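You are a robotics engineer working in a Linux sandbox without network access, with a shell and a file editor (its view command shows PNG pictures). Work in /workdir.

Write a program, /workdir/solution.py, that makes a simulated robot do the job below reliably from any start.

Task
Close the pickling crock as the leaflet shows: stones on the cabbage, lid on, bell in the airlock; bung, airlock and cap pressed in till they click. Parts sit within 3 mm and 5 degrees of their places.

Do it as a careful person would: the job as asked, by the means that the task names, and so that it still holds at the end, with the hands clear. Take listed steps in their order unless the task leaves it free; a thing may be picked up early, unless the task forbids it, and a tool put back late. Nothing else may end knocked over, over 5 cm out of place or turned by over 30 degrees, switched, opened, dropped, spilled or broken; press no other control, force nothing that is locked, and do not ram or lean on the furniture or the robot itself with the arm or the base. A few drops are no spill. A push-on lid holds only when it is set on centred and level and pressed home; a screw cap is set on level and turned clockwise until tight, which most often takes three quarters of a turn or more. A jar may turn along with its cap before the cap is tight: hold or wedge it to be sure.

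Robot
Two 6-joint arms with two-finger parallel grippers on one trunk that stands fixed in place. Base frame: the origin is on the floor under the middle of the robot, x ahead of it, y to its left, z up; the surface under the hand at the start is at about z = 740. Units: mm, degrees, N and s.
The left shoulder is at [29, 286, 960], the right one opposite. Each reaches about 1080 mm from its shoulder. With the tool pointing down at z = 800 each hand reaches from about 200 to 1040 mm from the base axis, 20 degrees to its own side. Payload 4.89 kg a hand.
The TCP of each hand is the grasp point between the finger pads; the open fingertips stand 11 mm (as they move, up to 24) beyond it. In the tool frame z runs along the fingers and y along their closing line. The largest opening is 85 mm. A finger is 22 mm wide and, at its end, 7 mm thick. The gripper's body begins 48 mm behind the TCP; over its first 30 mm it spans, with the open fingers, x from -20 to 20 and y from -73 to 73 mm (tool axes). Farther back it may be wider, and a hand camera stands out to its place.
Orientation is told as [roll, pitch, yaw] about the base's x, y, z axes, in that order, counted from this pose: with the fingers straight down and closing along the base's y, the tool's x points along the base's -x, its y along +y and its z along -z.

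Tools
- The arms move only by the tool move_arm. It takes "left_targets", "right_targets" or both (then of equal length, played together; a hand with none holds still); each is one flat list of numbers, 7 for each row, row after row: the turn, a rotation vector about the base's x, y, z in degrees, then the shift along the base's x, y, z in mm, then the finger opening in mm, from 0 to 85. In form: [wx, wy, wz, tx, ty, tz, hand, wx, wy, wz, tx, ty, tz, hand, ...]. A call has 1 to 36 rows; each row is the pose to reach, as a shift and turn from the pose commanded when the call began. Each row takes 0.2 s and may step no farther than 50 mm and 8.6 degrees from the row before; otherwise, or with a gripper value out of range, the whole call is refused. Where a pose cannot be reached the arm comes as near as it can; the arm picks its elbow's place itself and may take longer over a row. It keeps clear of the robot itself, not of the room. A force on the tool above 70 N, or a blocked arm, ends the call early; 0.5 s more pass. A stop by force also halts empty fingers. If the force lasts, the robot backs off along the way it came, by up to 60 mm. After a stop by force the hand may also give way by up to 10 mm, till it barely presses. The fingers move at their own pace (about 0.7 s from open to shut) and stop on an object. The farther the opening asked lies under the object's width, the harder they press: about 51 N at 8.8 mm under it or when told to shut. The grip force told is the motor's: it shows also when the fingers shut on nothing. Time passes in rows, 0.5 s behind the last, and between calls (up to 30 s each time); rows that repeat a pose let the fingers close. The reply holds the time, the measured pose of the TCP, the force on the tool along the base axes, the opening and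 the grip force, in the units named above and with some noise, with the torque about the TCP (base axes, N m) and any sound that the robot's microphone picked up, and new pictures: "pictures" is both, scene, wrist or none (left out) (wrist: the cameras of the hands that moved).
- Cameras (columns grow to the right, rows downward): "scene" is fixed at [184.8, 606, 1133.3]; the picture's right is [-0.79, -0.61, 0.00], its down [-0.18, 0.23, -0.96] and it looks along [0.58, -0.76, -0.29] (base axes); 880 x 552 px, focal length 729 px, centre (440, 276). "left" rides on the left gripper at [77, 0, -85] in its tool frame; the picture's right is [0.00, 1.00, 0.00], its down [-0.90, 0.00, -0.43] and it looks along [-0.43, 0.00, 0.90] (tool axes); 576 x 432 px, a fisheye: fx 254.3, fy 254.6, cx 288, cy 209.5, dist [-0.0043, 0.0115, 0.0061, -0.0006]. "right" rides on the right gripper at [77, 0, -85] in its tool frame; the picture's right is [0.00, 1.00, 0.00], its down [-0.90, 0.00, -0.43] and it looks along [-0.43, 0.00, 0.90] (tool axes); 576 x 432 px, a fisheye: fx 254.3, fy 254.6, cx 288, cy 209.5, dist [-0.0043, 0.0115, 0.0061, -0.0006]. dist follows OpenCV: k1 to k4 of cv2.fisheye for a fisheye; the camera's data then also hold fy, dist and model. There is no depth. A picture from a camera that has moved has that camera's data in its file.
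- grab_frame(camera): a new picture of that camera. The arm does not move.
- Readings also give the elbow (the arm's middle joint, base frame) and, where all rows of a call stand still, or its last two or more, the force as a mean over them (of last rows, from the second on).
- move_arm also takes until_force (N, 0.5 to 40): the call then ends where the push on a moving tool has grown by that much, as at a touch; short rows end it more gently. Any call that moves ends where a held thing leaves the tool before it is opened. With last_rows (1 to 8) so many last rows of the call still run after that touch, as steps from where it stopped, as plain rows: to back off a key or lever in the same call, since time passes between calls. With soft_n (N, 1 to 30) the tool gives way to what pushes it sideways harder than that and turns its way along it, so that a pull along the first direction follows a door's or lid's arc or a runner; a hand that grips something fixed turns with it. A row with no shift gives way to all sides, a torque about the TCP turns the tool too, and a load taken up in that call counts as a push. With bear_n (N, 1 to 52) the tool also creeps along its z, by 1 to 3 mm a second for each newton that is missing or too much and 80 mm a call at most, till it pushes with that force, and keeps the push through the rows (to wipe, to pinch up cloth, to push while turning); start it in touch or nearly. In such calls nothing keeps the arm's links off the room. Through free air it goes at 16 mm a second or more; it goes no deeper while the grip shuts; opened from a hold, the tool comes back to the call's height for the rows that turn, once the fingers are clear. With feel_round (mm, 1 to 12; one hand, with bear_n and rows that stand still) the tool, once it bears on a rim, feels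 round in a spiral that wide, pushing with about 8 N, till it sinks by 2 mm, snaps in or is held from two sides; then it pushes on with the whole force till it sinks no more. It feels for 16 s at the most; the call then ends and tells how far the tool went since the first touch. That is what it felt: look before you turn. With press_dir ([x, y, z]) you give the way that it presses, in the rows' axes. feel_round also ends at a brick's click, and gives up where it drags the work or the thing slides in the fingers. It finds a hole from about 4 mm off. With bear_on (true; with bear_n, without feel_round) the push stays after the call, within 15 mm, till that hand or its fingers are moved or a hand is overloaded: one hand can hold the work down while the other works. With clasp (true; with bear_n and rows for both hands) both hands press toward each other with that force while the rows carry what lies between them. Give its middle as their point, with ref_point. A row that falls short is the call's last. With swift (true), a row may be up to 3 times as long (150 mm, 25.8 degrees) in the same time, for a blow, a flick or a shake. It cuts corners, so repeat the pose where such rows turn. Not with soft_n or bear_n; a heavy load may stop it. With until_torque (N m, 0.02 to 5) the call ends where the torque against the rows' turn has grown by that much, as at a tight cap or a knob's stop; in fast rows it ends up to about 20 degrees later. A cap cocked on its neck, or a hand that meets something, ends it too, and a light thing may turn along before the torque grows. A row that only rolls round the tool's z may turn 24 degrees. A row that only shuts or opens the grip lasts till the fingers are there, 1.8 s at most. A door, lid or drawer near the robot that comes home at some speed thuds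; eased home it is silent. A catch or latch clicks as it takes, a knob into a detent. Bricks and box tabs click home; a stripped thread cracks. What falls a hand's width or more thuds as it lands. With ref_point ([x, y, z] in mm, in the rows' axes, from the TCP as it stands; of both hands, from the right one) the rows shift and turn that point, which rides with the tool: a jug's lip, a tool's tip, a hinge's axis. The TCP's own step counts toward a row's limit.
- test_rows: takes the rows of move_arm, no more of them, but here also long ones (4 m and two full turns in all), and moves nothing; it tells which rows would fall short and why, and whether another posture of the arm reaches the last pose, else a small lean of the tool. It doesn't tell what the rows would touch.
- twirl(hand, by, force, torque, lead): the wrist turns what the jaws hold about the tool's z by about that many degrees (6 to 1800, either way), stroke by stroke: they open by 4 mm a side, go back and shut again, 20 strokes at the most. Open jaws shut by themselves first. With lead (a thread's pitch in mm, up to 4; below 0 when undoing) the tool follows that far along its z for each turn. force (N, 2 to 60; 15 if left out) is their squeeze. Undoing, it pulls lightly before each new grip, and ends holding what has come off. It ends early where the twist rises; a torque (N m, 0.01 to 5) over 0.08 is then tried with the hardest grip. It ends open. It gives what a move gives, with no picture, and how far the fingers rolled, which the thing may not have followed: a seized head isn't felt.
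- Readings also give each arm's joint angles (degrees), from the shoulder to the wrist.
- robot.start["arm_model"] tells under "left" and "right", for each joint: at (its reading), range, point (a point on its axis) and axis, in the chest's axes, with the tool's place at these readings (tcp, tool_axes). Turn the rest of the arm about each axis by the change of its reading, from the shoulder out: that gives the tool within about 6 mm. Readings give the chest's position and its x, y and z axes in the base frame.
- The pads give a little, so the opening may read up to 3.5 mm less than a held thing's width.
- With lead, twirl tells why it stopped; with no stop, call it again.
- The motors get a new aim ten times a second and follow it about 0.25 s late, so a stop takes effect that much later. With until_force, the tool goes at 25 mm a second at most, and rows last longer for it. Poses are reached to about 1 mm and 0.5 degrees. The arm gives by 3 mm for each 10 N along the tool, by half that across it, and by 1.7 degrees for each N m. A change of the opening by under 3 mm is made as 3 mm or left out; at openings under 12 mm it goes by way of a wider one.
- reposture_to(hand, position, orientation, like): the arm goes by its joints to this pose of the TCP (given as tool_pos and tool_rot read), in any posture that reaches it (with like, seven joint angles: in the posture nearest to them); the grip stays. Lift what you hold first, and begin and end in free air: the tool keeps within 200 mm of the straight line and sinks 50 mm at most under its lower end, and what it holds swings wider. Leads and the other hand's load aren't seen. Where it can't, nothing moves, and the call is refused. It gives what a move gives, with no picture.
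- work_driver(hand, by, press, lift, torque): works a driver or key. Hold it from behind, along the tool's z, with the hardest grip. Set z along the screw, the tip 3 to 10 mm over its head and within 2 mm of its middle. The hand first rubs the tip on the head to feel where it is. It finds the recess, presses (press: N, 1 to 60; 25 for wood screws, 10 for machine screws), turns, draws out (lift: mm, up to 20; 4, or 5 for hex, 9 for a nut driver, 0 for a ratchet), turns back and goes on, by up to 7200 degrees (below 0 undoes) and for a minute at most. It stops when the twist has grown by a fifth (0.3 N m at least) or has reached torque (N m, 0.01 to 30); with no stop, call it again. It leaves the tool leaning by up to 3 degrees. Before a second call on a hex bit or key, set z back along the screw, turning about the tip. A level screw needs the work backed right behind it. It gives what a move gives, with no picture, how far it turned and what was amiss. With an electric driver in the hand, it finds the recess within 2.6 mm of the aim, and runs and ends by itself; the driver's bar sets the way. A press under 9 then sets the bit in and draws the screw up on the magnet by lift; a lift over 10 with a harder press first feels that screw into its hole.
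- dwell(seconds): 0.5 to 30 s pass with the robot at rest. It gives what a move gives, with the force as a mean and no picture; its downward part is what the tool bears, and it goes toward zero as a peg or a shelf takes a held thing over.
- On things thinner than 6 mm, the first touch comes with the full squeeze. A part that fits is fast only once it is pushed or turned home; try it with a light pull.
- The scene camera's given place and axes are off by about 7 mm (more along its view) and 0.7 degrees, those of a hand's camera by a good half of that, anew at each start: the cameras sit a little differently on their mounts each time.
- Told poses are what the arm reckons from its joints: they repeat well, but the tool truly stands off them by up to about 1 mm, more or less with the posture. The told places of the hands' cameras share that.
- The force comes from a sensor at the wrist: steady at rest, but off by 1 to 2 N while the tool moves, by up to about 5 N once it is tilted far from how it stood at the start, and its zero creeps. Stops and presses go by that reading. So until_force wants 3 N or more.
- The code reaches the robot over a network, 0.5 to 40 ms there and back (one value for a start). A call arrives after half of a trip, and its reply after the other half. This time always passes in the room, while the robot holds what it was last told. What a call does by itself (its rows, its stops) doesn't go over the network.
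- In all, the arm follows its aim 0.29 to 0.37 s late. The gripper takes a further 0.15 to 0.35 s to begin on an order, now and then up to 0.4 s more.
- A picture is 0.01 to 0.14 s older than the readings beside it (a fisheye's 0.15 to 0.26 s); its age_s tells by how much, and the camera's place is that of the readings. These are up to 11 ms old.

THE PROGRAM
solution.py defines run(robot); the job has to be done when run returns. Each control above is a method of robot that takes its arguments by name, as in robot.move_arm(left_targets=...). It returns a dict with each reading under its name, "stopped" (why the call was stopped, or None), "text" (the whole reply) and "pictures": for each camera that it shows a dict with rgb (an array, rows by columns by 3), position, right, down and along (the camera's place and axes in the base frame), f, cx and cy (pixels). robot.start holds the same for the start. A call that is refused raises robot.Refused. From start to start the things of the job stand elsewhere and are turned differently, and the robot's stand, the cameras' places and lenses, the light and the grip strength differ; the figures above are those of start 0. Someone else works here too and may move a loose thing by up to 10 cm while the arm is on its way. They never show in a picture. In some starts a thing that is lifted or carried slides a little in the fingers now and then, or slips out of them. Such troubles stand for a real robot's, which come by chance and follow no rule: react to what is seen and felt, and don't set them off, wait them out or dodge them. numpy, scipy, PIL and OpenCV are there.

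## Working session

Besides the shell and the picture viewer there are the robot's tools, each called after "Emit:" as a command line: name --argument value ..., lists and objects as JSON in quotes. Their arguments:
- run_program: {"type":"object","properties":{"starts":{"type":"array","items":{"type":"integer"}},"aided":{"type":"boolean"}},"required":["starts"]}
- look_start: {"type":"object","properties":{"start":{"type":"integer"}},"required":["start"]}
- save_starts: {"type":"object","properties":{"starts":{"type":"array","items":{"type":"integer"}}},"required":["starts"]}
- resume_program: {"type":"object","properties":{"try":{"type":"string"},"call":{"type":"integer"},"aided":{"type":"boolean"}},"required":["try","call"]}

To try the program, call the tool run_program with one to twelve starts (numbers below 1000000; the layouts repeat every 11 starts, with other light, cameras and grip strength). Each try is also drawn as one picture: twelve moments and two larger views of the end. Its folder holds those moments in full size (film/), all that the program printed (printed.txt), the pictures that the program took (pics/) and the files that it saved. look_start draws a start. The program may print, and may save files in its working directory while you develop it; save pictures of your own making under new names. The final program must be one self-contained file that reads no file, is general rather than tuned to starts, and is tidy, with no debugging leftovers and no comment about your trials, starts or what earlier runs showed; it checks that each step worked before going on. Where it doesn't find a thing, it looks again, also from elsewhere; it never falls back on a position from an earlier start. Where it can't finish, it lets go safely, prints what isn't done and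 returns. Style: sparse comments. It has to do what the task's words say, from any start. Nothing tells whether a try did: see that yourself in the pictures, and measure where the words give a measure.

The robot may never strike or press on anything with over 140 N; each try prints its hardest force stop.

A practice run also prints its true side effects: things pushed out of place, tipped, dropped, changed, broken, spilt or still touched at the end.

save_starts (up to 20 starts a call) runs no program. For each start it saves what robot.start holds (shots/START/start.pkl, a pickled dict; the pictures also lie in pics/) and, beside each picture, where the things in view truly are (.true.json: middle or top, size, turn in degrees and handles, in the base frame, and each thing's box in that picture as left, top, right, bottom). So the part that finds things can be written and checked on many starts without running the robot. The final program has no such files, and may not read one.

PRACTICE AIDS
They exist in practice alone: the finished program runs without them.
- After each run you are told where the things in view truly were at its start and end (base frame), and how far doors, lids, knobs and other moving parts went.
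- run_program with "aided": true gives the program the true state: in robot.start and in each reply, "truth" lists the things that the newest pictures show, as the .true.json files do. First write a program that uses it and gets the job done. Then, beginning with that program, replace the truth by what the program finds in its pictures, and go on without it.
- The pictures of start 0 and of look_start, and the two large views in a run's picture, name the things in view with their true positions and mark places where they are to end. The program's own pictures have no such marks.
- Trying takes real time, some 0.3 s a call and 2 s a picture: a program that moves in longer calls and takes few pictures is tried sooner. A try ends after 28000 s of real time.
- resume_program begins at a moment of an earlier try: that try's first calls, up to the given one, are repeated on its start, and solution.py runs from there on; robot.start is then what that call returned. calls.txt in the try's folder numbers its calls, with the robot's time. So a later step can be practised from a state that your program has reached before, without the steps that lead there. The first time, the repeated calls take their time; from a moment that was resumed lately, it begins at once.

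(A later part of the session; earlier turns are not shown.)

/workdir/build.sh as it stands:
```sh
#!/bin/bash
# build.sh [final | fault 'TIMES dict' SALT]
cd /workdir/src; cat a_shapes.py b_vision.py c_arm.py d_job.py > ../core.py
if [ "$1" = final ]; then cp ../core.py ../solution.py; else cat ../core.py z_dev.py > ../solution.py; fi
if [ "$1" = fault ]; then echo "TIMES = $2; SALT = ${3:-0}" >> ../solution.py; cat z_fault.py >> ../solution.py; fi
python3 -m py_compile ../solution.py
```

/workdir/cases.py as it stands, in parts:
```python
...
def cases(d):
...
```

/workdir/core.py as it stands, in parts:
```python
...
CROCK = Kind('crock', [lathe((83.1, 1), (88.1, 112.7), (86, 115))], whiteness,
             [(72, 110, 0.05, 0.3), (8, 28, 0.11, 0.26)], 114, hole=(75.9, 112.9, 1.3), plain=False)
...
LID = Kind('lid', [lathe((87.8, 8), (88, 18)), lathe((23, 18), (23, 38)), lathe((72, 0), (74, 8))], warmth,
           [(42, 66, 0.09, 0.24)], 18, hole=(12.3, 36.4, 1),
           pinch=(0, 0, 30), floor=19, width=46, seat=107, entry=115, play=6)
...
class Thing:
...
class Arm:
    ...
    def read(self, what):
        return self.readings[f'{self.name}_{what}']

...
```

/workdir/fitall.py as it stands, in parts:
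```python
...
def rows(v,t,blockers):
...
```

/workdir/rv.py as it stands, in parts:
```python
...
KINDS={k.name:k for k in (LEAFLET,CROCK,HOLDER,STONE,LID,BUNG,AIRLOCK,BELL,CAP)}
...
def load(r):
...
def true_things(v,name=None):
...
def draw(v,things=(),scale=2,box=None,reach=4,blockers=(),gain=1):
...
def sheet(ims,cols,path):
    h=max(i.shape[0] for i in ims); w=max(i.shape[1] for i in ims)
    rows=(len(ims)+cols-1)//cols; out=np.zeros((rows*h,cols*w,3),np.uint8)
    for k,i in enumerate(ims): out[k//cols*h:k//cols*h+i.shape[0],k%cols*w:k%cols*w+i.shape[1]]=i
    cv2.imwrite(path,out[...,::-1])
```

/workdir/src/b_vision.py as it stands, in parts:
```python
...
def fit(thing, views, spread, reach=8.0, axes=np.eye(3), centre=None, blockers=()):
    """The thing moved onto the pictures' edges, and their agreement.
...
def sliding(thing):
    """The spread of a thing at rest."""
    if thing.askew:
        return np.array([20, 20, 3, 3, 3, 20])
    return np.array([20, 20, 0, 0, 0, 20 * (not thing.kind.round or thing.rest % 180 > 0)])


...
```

```bash
cd /workdir && cat > s3.py <<'EOF'
import pickle,glob,re,sys,numpy as np
for d in sorted(sum([glob.glob('runs/'+p) for p in sys.argv[1:]],[]),key=lambda s:int(s.split('start')[1])):
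    st,log=pickle.load(open(d+'/rec.pkl','rb')); prev=st
    pl=[(int(a),b) for a,b in re.findall(r'(\d+) +[\d.]+ plan (\w+)',open(d+'/log.txt').read())]
    for i,(n,k,r) in enumerate(log,1):
        if n!='move_arm': continue
        if 'left the tool' in (r['stopped'] or ''):
            h='left' if 'left_targets' in k else 'right'; rows=np.array(k[h+'_targets']).reshape(-1,7)
            p0,p1=np.array(prev[h+'_tool_pos']),np.array(r[h+'_tool_pos'])
            print(d[5:],[b for a,b in pl if a<i][-1],r['stopped'][11:17],'of',len(rows),'dt %.1f'%(r['clock']-prev['clock']),'moved',(p1-p0).round(),'of',rows[-1,3:6].round(), 'open',prev[h+'_opening'])
        prev=r
EOF
python3 s3.py '012*' '013*' '017*'
```

```text
012_start1 stone row 6  of 16 dt 1.9 moved [-96. -29.  57.] of [-311.  -94.  122.] open 13.9
012_start5 lid row 6  of 9 dt 1.8 moved [ 31.  27. 117.] of [ 57.  51. 137.] open 43.5
013_start11 bung row 10 of 20 dt 2.5 moved [ 51. 242.  42.] of [ 93. 438. 152.] open 23.1
013_start18 stone row 5  of 16 dt 1.5 moved [73.  4. 44.] of [303.  16. 122.] open 14.0
013_start20 stone row 4  of 14 dt 1.4 moved [ 9. -6. 94.] of [ 204. -127.  122.] open 14.1
013_start20 bell row 8  of 19 dt 2.1 moved [-44. 159.  43.] of [-100.  359.  225.] open 23.9
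013_start22 bung row 11 of 20 dt 2.6 moved [ 53. 252.  54.] of [ 92. 438. 152.] open 23.5
017_start24 stone row 6  of 13 dt 1.7 moved [-22. -76.  99.] of [ -70. -242.  132.] open 14.0
```

```bash
cd /workdir && cat > v8.py <<'EOF'
"""v8.py RUN:n,n,n ... : contact sheet of chosen pictures (the first one at or after each call)"""
from rv import *
ims=[]
for a in sys.argv[1:]:
    d,ns=a.split(':'); V,log,st=load('runs/'+d)
    for n in ns.split(','):
        v=V[min(k for k in V if k>=int(n))]; ims.append(draw(v,[],1))
sheet(ims,3,'v/a.png')
EOF
python3 v8.py 017_start23:51,53,55 017_start24:140,142,144 017_start26:121,123,125 017_start27:126,128,130 && echo ok
```

```text
ok
```

View /workdir/v/a.png

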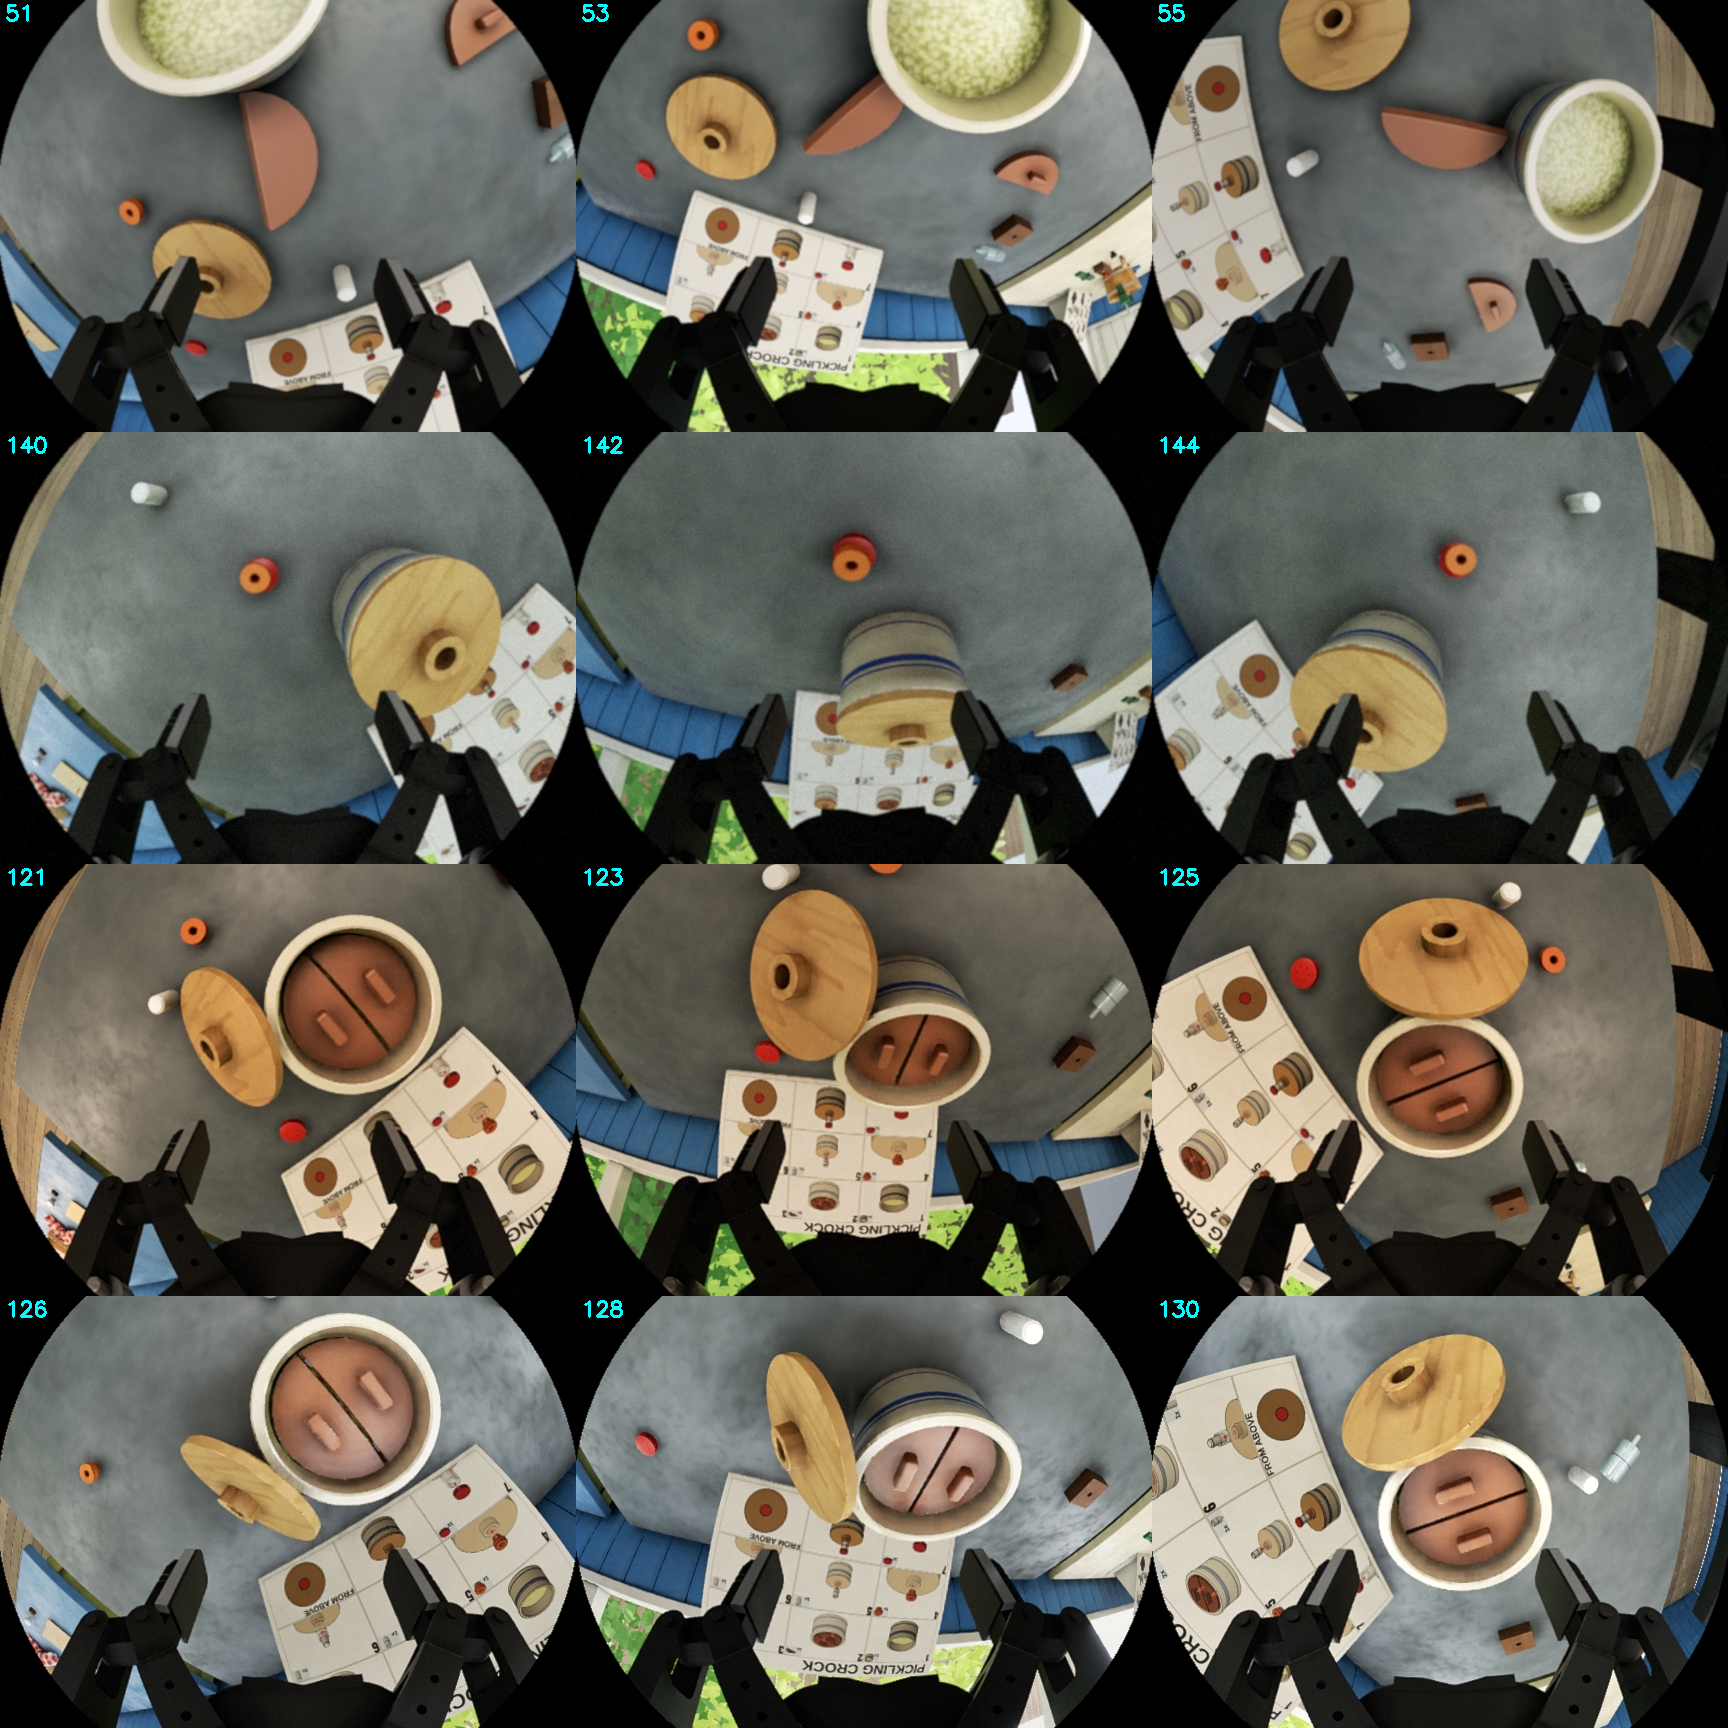

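```bash
cd /workdir && ./lg 017_start25 "crock is not where" 5 0; cat > v9.py <<'EOF'
"""v9.py RUN:n,n.. [kinds]: pictures with the true outlines' matches"""
from rv import *
ims=[]
for a in sys.argv[1:]:
    d,ns,ks=a.split(':'); V,log,st=load('runs/'+d)
    for n in ns.split(','):
        v=V[min(k for k in V if k>=int(n))]; ims.append(draw(v,[t for t in true_things(v) if t.kind.name in ks.split(',')],1 if len(sys.argv)>3 else 2))
sheet(ims,3 if len(sys.argv)>3 else 2,'v/a.png')
EOF
python3 v9.py 017_start25:213:lid && echo ok
```

```text
208 381.6 r airlock [760.7, 131.9, 758.1] t90.0 err [-0.3, -0.1, 0.1] T90 q[0.92]
210 384.5 r airlock [760.6, 132.2, 758.1] t90.0 err [-0.4, 0.2, 0.1] T90 q[0.96]
211 386.3 pick w34.8 f48 F[ 3.4 -5.3 2.4]
213 390.6 ch airlock [877.5, -139.4, 945.7] t0.1 err [0.5, -0.4, 1.7] T0 q[0.81, 0.85] w34.8
213 390.6 refresh False lid [877.9, -140.0, 866.0] t0.0 err [0.9, 1.0, 0.0] T0 q[0.31]
Trying again: the crock is not where it was.
ok
```

View /workdir/v/a.png

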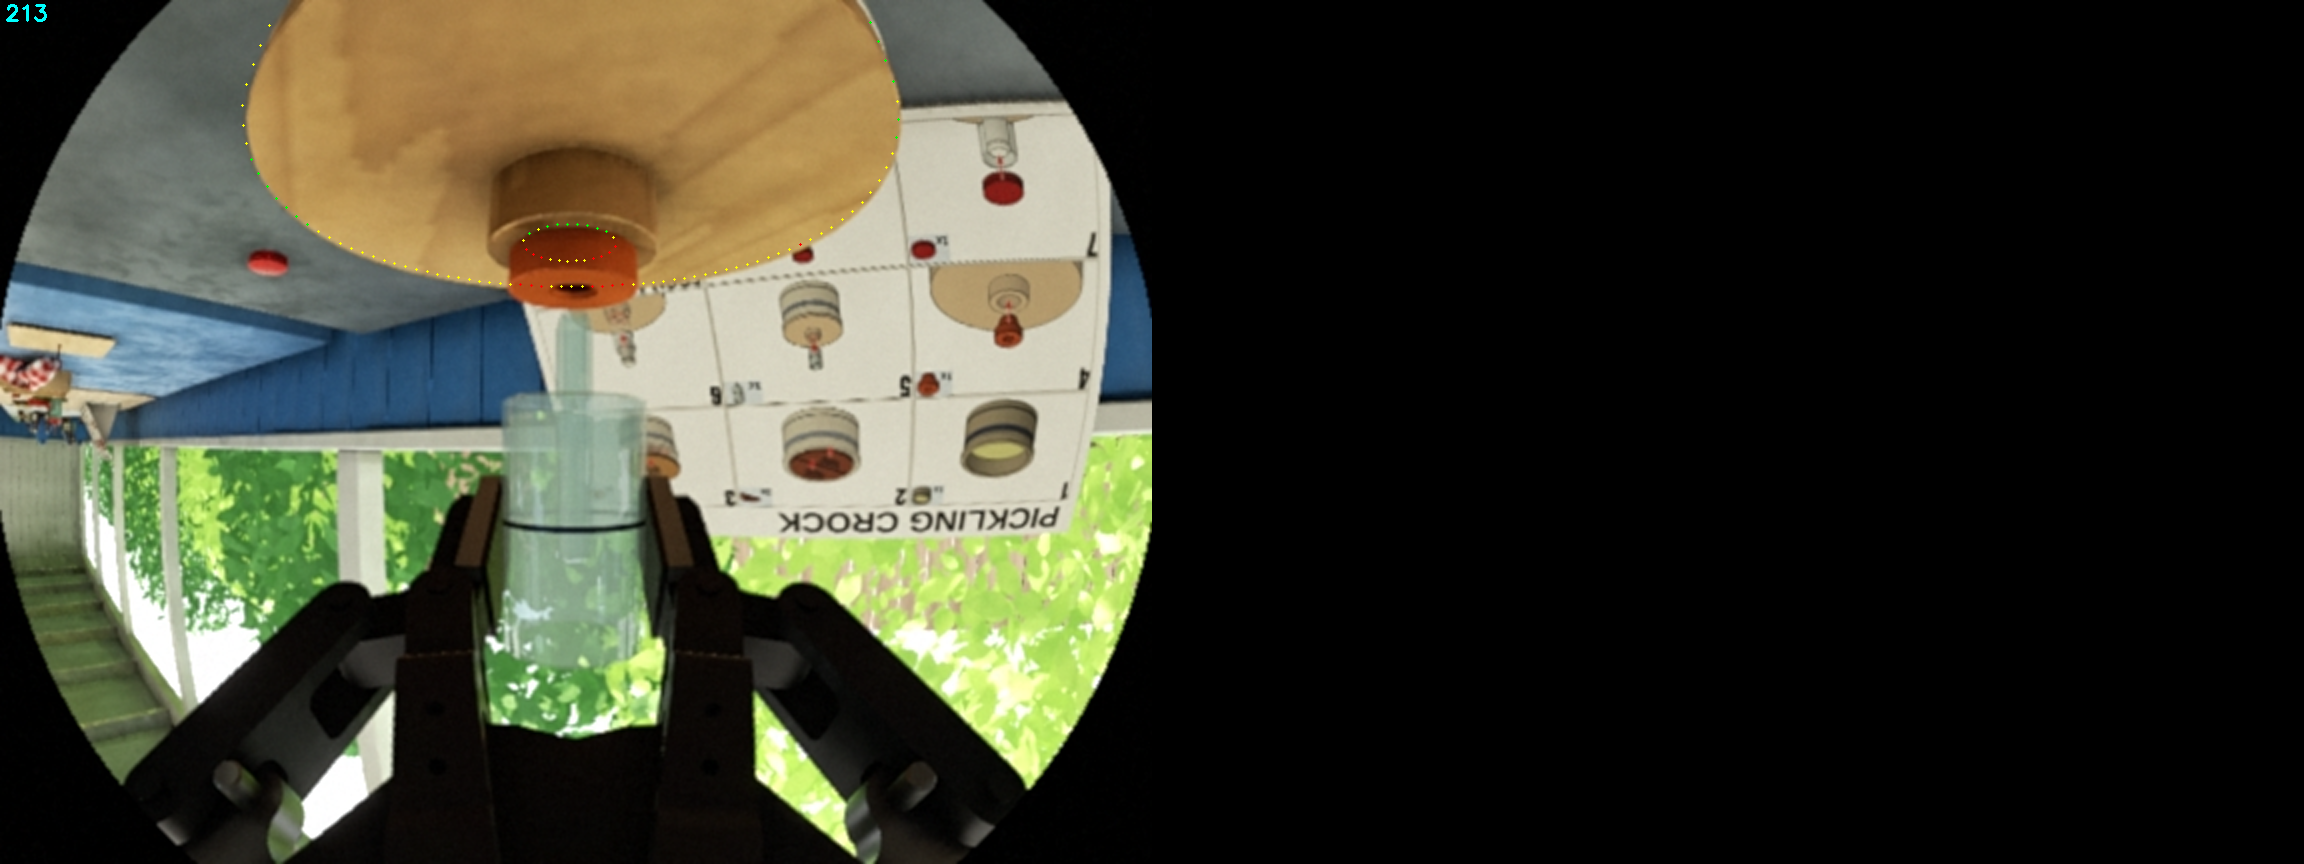

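```bash
cd /workdir && cat > ev2.py <<'EOF'
"""refresh cases from recorded runs, judged against the truth, for several z spreads"""
from rv import *
import cases, collections
res=collections.defaultdict(list)
for d in sorted(sum([glob.glob('runs/'+p) for p in sys.argv[1:]],[])):
    V,log,st=load(d)
    for c in cases.cases(d):
        if c['what']!='refresh': continue
        v=V[max(k for k in V if k<=c['n'])]
        things=[Thing(KINDS[n],p,done=dn) for n,p,dn in c['things']]
        th=Thing(KINDS[c['kind']],c['pose']); crock=[t for t in things if t.kind is CROCK][0]
        T=true_things(v,c['kind'])
        if not T: continue
        t=min(T,key=lambda t:norm(t.middle-th.middle))
        if norm(t.middle-th.middle)>8 or abs(th.tilt-th.rest)>1: continue
        bl=[things[c['load']]] if c['load'] is not None else []
        if th.kind is not CROCK and th.foot<crock.top-20: bl.append(crock)
        on=th.kind is LID and th.foot>800
        key=c['kind']+(' on' if on else '')+(' '+things[c['load']].kind.name if c['load'] is not None else '')
        row=[]
        for z,extra in ((0,0),(0.7,0),(0.7,1),(1.5,1)):
            sp=sliding(th).astype(float); sp[2]=z
            f,q=fit(th,[v],sp,10,blockers=bl+[o for o in things if o.done and o.foot>th.foot+5]*(on and extra))
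            row+=[norm((f.middle-t.middle)[:2]),q]
        res[key].append(row)
for k,r in sorted(res.items()):
    r=np.array(r); print('%-16s n%3d'%(k,len(r)),' | '.join('e %.2f max %.1f q %.2f min %.2f'%(np.sqrt((r[:,i]**2).mean()),r[:,i].max(),r[:,i+1].mean(),r[:,i+1].min()) for i in (0,2,4,6)))
EOF
./build.sh; time python3 ev2.py '017*' '013_start1[2-9]' 2>&1 | tail -20
```

```text
Traceback (most recent call last):
  File "/workdir/ev2.py", line 23, in <module>
    f,q=fit(th,[v],sp,10,blockers=bl+[o for o in things if o.done and o.foot>th.foot+5]*(on and extra))
                                     ~~~~~~~~~~~~~~~~~~~~~~~~~~~~~~~~~~~~~~~~~~~~~~~~~~^^~~~~~~~~~~~~~
TypeError: can't multiply sequence by non-int of type 'numpy.bool'
real	0m15.549s
user	0m15.550s
sys	0m0.467s
```

```bash
cd /workdir && ls && wc -l src/*.py && cat build.sh && cat src/a_shapes.py
```

```text
__pycache__
build.sh
cases.py
core.py
cs.py
e1.py
e2.py
ev.py
ev2.py
fit0.py
fita.py
fitall.py
fitc.py
fits.py
geo.py
lg
m1.py
mkexp.py
pics
replay.py
runs
rv.py
s1.py
s2.py
s3.py
shots
solution.py
src
src_v1
start0
t3.py
t4.py
t5.py
t6.py
t7.py
t_lens.py
t_plan.py
t_survey.py
tv.py
v
v1.py
v2.py
v3.py
v4.py
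v5.py
v6.py
v7.py
v8.py
v9.py
vis0.py
  282 src/a_shapes.py
  364 src/b_vision.py
  187 src/c_arm.py
  638 src/d_job.py
   70 src/z_dev.py
   19 src/z_fault.py
 1560 total
#!/bin/bash
# build.sh [final | fault 'TIMES dict' SALT]
cd /workdir/src; cat a_shapes.py b_vision.py c_arm.py d_job.py > ../core.py
if [ "$1" = final ]; then cp ../core.py ../solution.py; else cat ../core.py z_dev.py > ../solution.py; fi
if [ "$1" = fault ]; then echo "TIMES = $2; SALT = ${3:-0}" >> ../solution.py; cat z_fault.py >> ../solution.py; fi
python3 -m py_compile ../solution.py
"""Closes the pickling crock: stones, lid, bung, airlock, bell and cap, in the leaflet's order.

Things are found by colour in the hand cameras and measured by fitting their outlines to the
pictures' edges. Poses are 4x4 matrices in the base frame; units are mm, degrees and N.
"""
from dataclasses import dataclass, field
from functools import lru_cache

import cv2
import numpy as np
from numpy.linalg import inv, norm
from scipy.spatial.transform import Rotation

TABLE = 740.0
SEEN = 0.45     # the agreement of edges from which a thing counts as seen
UP = np.array([0.0, 0.0, 1.0])
FINGERS_DOWN = np.diag([-1.0, 1.0, -1.0])


class Retry(Exception):
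    """A step went wrong in a way that a new look and a new try can mend."""


class GiveUp(Exception):
    """The job can't be finished."""


# ---------------------------------------------------------------- geometry

def unit(v):
    return v / (norm(v, axis=-1, keepdims=True) + 1e-12)


def wrap(angle):
    return (angle + 180.0) % 360.0 - 180.0


def heading(v):
    return np.degrees(np.arctan2(v[1], v[0]))


def frame(axes=np.eye(3), origin=(0, 0, 0)):
    pose = np.eye(4)
    pose[:3, :3], pose[:3, 3] = axes, origin
    return pose


def shift(v):
    return frame(origin=v)


def raised(pose, dz):
    return shift(dz * UP) @ pose


def turn(rotvec, about=(0, 0, 0)):
    axes = Rotation.from_rotvec(np.array(rotvec, float), degrees=True).as_matrix()
    return frame(axes, about - axes @ np.array(about, float))


def spin(angle):
    return turn([0, 0, angle])


def apply(pose, points):
    return np.asarray(points, float) @ pose[:3, :3].T + pose[:3, 3]


def turn_between(a, b):
    return Rotation.from_matrix(b[:3, :3] @ a[:3, :3].T).as_rotvec(degrees=True)


def swing(a, b):
    """The least turn, as a rotation vector, that takes direction a to direction b."""
    axis = np.cross(a, b)
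    return unit(axis) * np.degrees(np.arctan2(norm(axis), a @ b))


def tool_pose(position, angles):
    return frame(Rotation.from_euler('xyz', angles, degrees=True).as_matrix() @ FINGERS_DOWN, position)


def tool_angles(pose):
    return Rotation.from_matrix(pose[:3, :3] @ FINGERS_DOWN).as_euler('xyz', degrees=True)


def aimed(point, in_tool, yaw, lean):
    """The tool pose that has a point at given tool coordinates; lean > 0 tips the fingers ahead."""
    return tool_pose(point, [0, -lean, yaw]) @ shift(-np.array(in_tool, float))


def ring(radius, z, count=48):
    a = np.arange(count) * 2 * np.pi / count
    return np.c_[radius * np.cos(a), radius * np.sin(a), np.full(count, float(z))]


def lathe(*profile):
    return np.vstack([ring(radius, z) for radius, z in profile])


def box(xs, ys, zs):
    return np.array([[x, y, z] for x in xs for y in ys for z in zs], float)


def wedge(front, back):
    return np.array([[x, y, z] for x, top in (front, back) for y in (-210, 210) for z in (0, top)], float)


def half_disc(*profile):
    arcs = []
    for radius, cut, z in profile:
        a = np.linspace(np.arcsin(cut / radius), np.pi - np.arcsin(cut / radius), 25)
        arcs.append(np.c_[radius * np.cos(a), radius * np.sin(a), np.full(25, float(z))])
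    return np.vstack(arcs)


# ---------------------------------------------------------------- colours

def redness(c):
    return 6 * (c[..., 0] - c[..., 1]) / (c.sum(-1) + 30)


def warmth(c):
    return 4 * (c[..., 0] - c[..., 2]) / (c.sum(-1) + 30)


def whiteness(c):
    return 2.5 * np.log(c.min(-1).clip(0) + 15)


def glassiness(c):
    return np.stack([whiteness(c), -4 * redness(c)])


def stoniness(c):
    return np.stack([redness(c), -darkness(c)])


def darkness(c):
    return -2.5 * np.log(c.mean(-1).clip(0) + 15)


def hue_chroma(c):
    total = c.sum(-1) + 30
    red, yellow = (c[..., 0] - c[..., 1]) / total, (c[..., 1] - c[..., 2]) / total
    return np.degrees(np.arctan2(yellow, red)), np.hypot(red, yellow)


def within(x, low, high, soft):
    return np.clip(np.minimum(x - low, high - x) / soft + 1, 0, 1)


# ---------------------------------------------------------------- the things

@dataclass(eq=False)
class Kind:
    """A shape of convex parts; its origin is in the middle of its foot and z is its axis."""
    name: str
    parts: list
    tint: object                # grows across the outline, from outside in
    colours: list               # ranges of hue and chroma; none for a white thing
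    face: float                 # height of the face that shows most from above
    hole: tuple = None          # radius and height of its mouth, and how vague that edge is
    stripe: tuple = None        # radius, low and high edge of a dark line round it
    plain: bool = True          # of one colour all over
    round: bool = True
    rests: tuple = (0,)         # the tilts at which it stays on a level surface, the usual one first
    pinch: tuple = (0, 0, 0)    # where the pads best hold it
    floor: float = 0            # the height on it that the fingertips stay above
    width: float = 0
    seat: float = 0             # height of its foot over the table in the closed crock
    entry: float = 0            # height of the mouth that it goes into
    play: float = 2.5           # how far from its seat it may be seen to sit
    clicks: bool = False

    def __post_init__(self):
        self.points = np.vstack(self.parts)
        self.middle = (self.points.min(0) + self.points.max(0)) / 2
        self.height = self.points[:, 2].max()
        self.radius = norm((self.points - self.middle)[:, :2], axis=1).max()


CROCK = Kind('crock', [lathe((83.1, 1), (88.1, 112.7), (86, 115))], whiteness,
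             [(72, 110, 0.05, 0.3), (8, 28, 0.11, 0.26)], 114, hole=(75.9, 112.9, 1.3), plain=False)
LEAFLET = Kind('leaflet', [wedge((x, 2 * x), (x + 22, 2 * x + 44)) for x in range(0, 132, 22)], whiteness,
               [], 0, plain=False, round=False)
HOLDER = Kind('holder', [box((-34.8, 34.8), (-34.8, 34.8), (0, 27.7))], redness,
              [(22, 40, 0.1, 0.24)], 26, hole=(5.6, 28, 0.7), round=False)
STONE = Kind('stone', [half_disc((71.8, 3.1, 0), (72.1, 2.8, 14.9), (71.1, 3.8, 16)),
                       box((-18, 18), (26, 38.5), (16, 33.5))], stoniness,
             [(6, 29, 0.09, 0.26)], 15, round=False,
             pinch=(0, 32.3, 27), floor=17, width=14, seat=68, entry=115)
LID = Kind('lid', [lathe((87.8, 8), (88, 18)), lathe((23, 18), (23, 38)), lathe((72, 0), (74, 8))], warmth,
           [(42, 66, 0.09, 0.24)], 18, hole=(12.3, 36.4, 1),
           pinch=(0, 0, 30), floor=19, width=46, seat=107, entry=115, play=6)
BUNG = Kind('bung', [lathe((16.8, 14.3), (16.9, 24.2), (16.5, 25)), lathe((9.8, 0), (12, 14))], redness,
            [(16, 42, 0.19, 0.5)], 23, hole=(5, 23.6, 1), rests=(0, 65, 90, 180),
            pinch=(0, 0, 21), floor=14, width=34, seat=131, entry=145, clicks=True)
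AIRLOCK = Kind('airlock', [lathe((18.1, 22.6), (18.1, 84.6)), lathe((3, 0), (4, 5), (4, 23))], glassiness,
               [], 70, stripe=(18, 51.1, 52.7), plain=False, rests=(90, 180),
               pinch=(0, 0, 54), floor=32, width=36, seat=133.6, entry=156, clicks=True)
BELL = Kind('bell', [lathe((12, 0), (12.1, 48.8), (9.5, 51.9))], whiteness,
            [], 46, rests=(0, 90, 180),
            pinch=(0, 0, 46), floor=38.5, width=24, seat=160, entry=218, play=5)
BELL_TOP = Kind('bell', [lathe((12.1, 48.4), (9.5, 51.9))], whiteness, [], 52)
CAP = Kind('cap', [lathe((21, 0), (21.5, 9), (21.2, 11.4), (18, 12))], redness,
           [(-10, 10, 0.24, 0.8)], 10, rests=(0, 90, 180),
           pinch=(0, 0, 7), floor=0, width=43, seat=210, entry=218, clicks=True)


@dataclass(eq=False)
class Thing:
    kind: Kind
    pose: np.ndarray = None
    askew: bool = False         # it leans on something
    balked: list = field(default_factory=list)      # tool poses from which taking it has failed
    clicked: bool = False
    done: bool = False

    @property
    def middle(self):
        return apply(self.pose, self.kind.middle)

    @property
    def parts(self):
        return [apply(self.pose, part) for part in self.kind.parts]

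    @property
    def foot(self):
        return apply(self.pose, self.kind.points)[:, 2].min()

    @property
    def top(self):
        return apply(self.pose, self.kind.points)[:, 2].max()

    @property
    def tilt(self):
        return np.degrees(np.arccos(np.clip(self.pose[2, 2], -1, 1)))

    @property
    def rest(self):
        return min((0, *self.kind.rests), key=lambda tilt: abs(tilt - self.tilt))


def resting(kind, tilt, place, yaw=0):
    """The pose at a tilt, from upright (0) to upside down (180), with its middle over a place."""
    pose = spin(yaw) @ turn([0, tilt, 0]) @ shift(-kind.middle)
    return shift(place) @ raised(pose, -apply(pose, kind.points)[:, 2].min())


# ---------------------------------------------------------------- the hand

CAMERA_MOUNT = frame(np.array([[0, 1, 0], [-0.902, 0, -0.4317], [-0.4317, 0, 0.902]]).T, [77, 0, -85])
PAD_HALF = 11.0


def fingertip(opening):
    """How far the fingertips stand beyond the TCP."""
    return np.sqrt(57.5 ** 2 - (opening / 2 - 5.7) ** 2) - 33


def hand_boxes(opening):
    """Fingers, links and body as the low and high corners of boxes in the tool frame."""
    tip, half = fingertip(opening), opening / 2
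    finger = [(PAD_HALF, half, half + 8, tip - 38, tip), (PAD_HALF, half, half + 15, tip - 38, tip - 17),
              (14, half, half + 22, tip - 40, tip - 28), (18, half + 2, half + 33, tip - 58, tip - 38),
              (20, half / 2 + 5, max(half + 33, 66), -95, tip - 56)]
    boxes = [[[-x, min(s * a, s * b), back], [x, max(s * a, s * b), front]]
             for s in (1, -1) for x, a, b, back, front in finger]
    return np.array(boxes + [[[-30, -38, -140], [30, 38, -62]]])


@lru_cache(maxsize=64)
def hand_points(opening):
    """A cloud that fills the hand with its camera and its cable box."""
    extras = [[[40, -22, -125], [100, 22, -68]], [[-58, -40, -200], [45, 40, -85]]]
    clouds = []
    for low, high in list(hand_boxes(opening)) + extras:
        step = 8 if high[2] > -40 else 16
        clouds.append(box(*[np.linspace(a, b, int((b - a) / step) + 2) for a, b in zip(low, high)]))
    return np.vstack(clouds)
```

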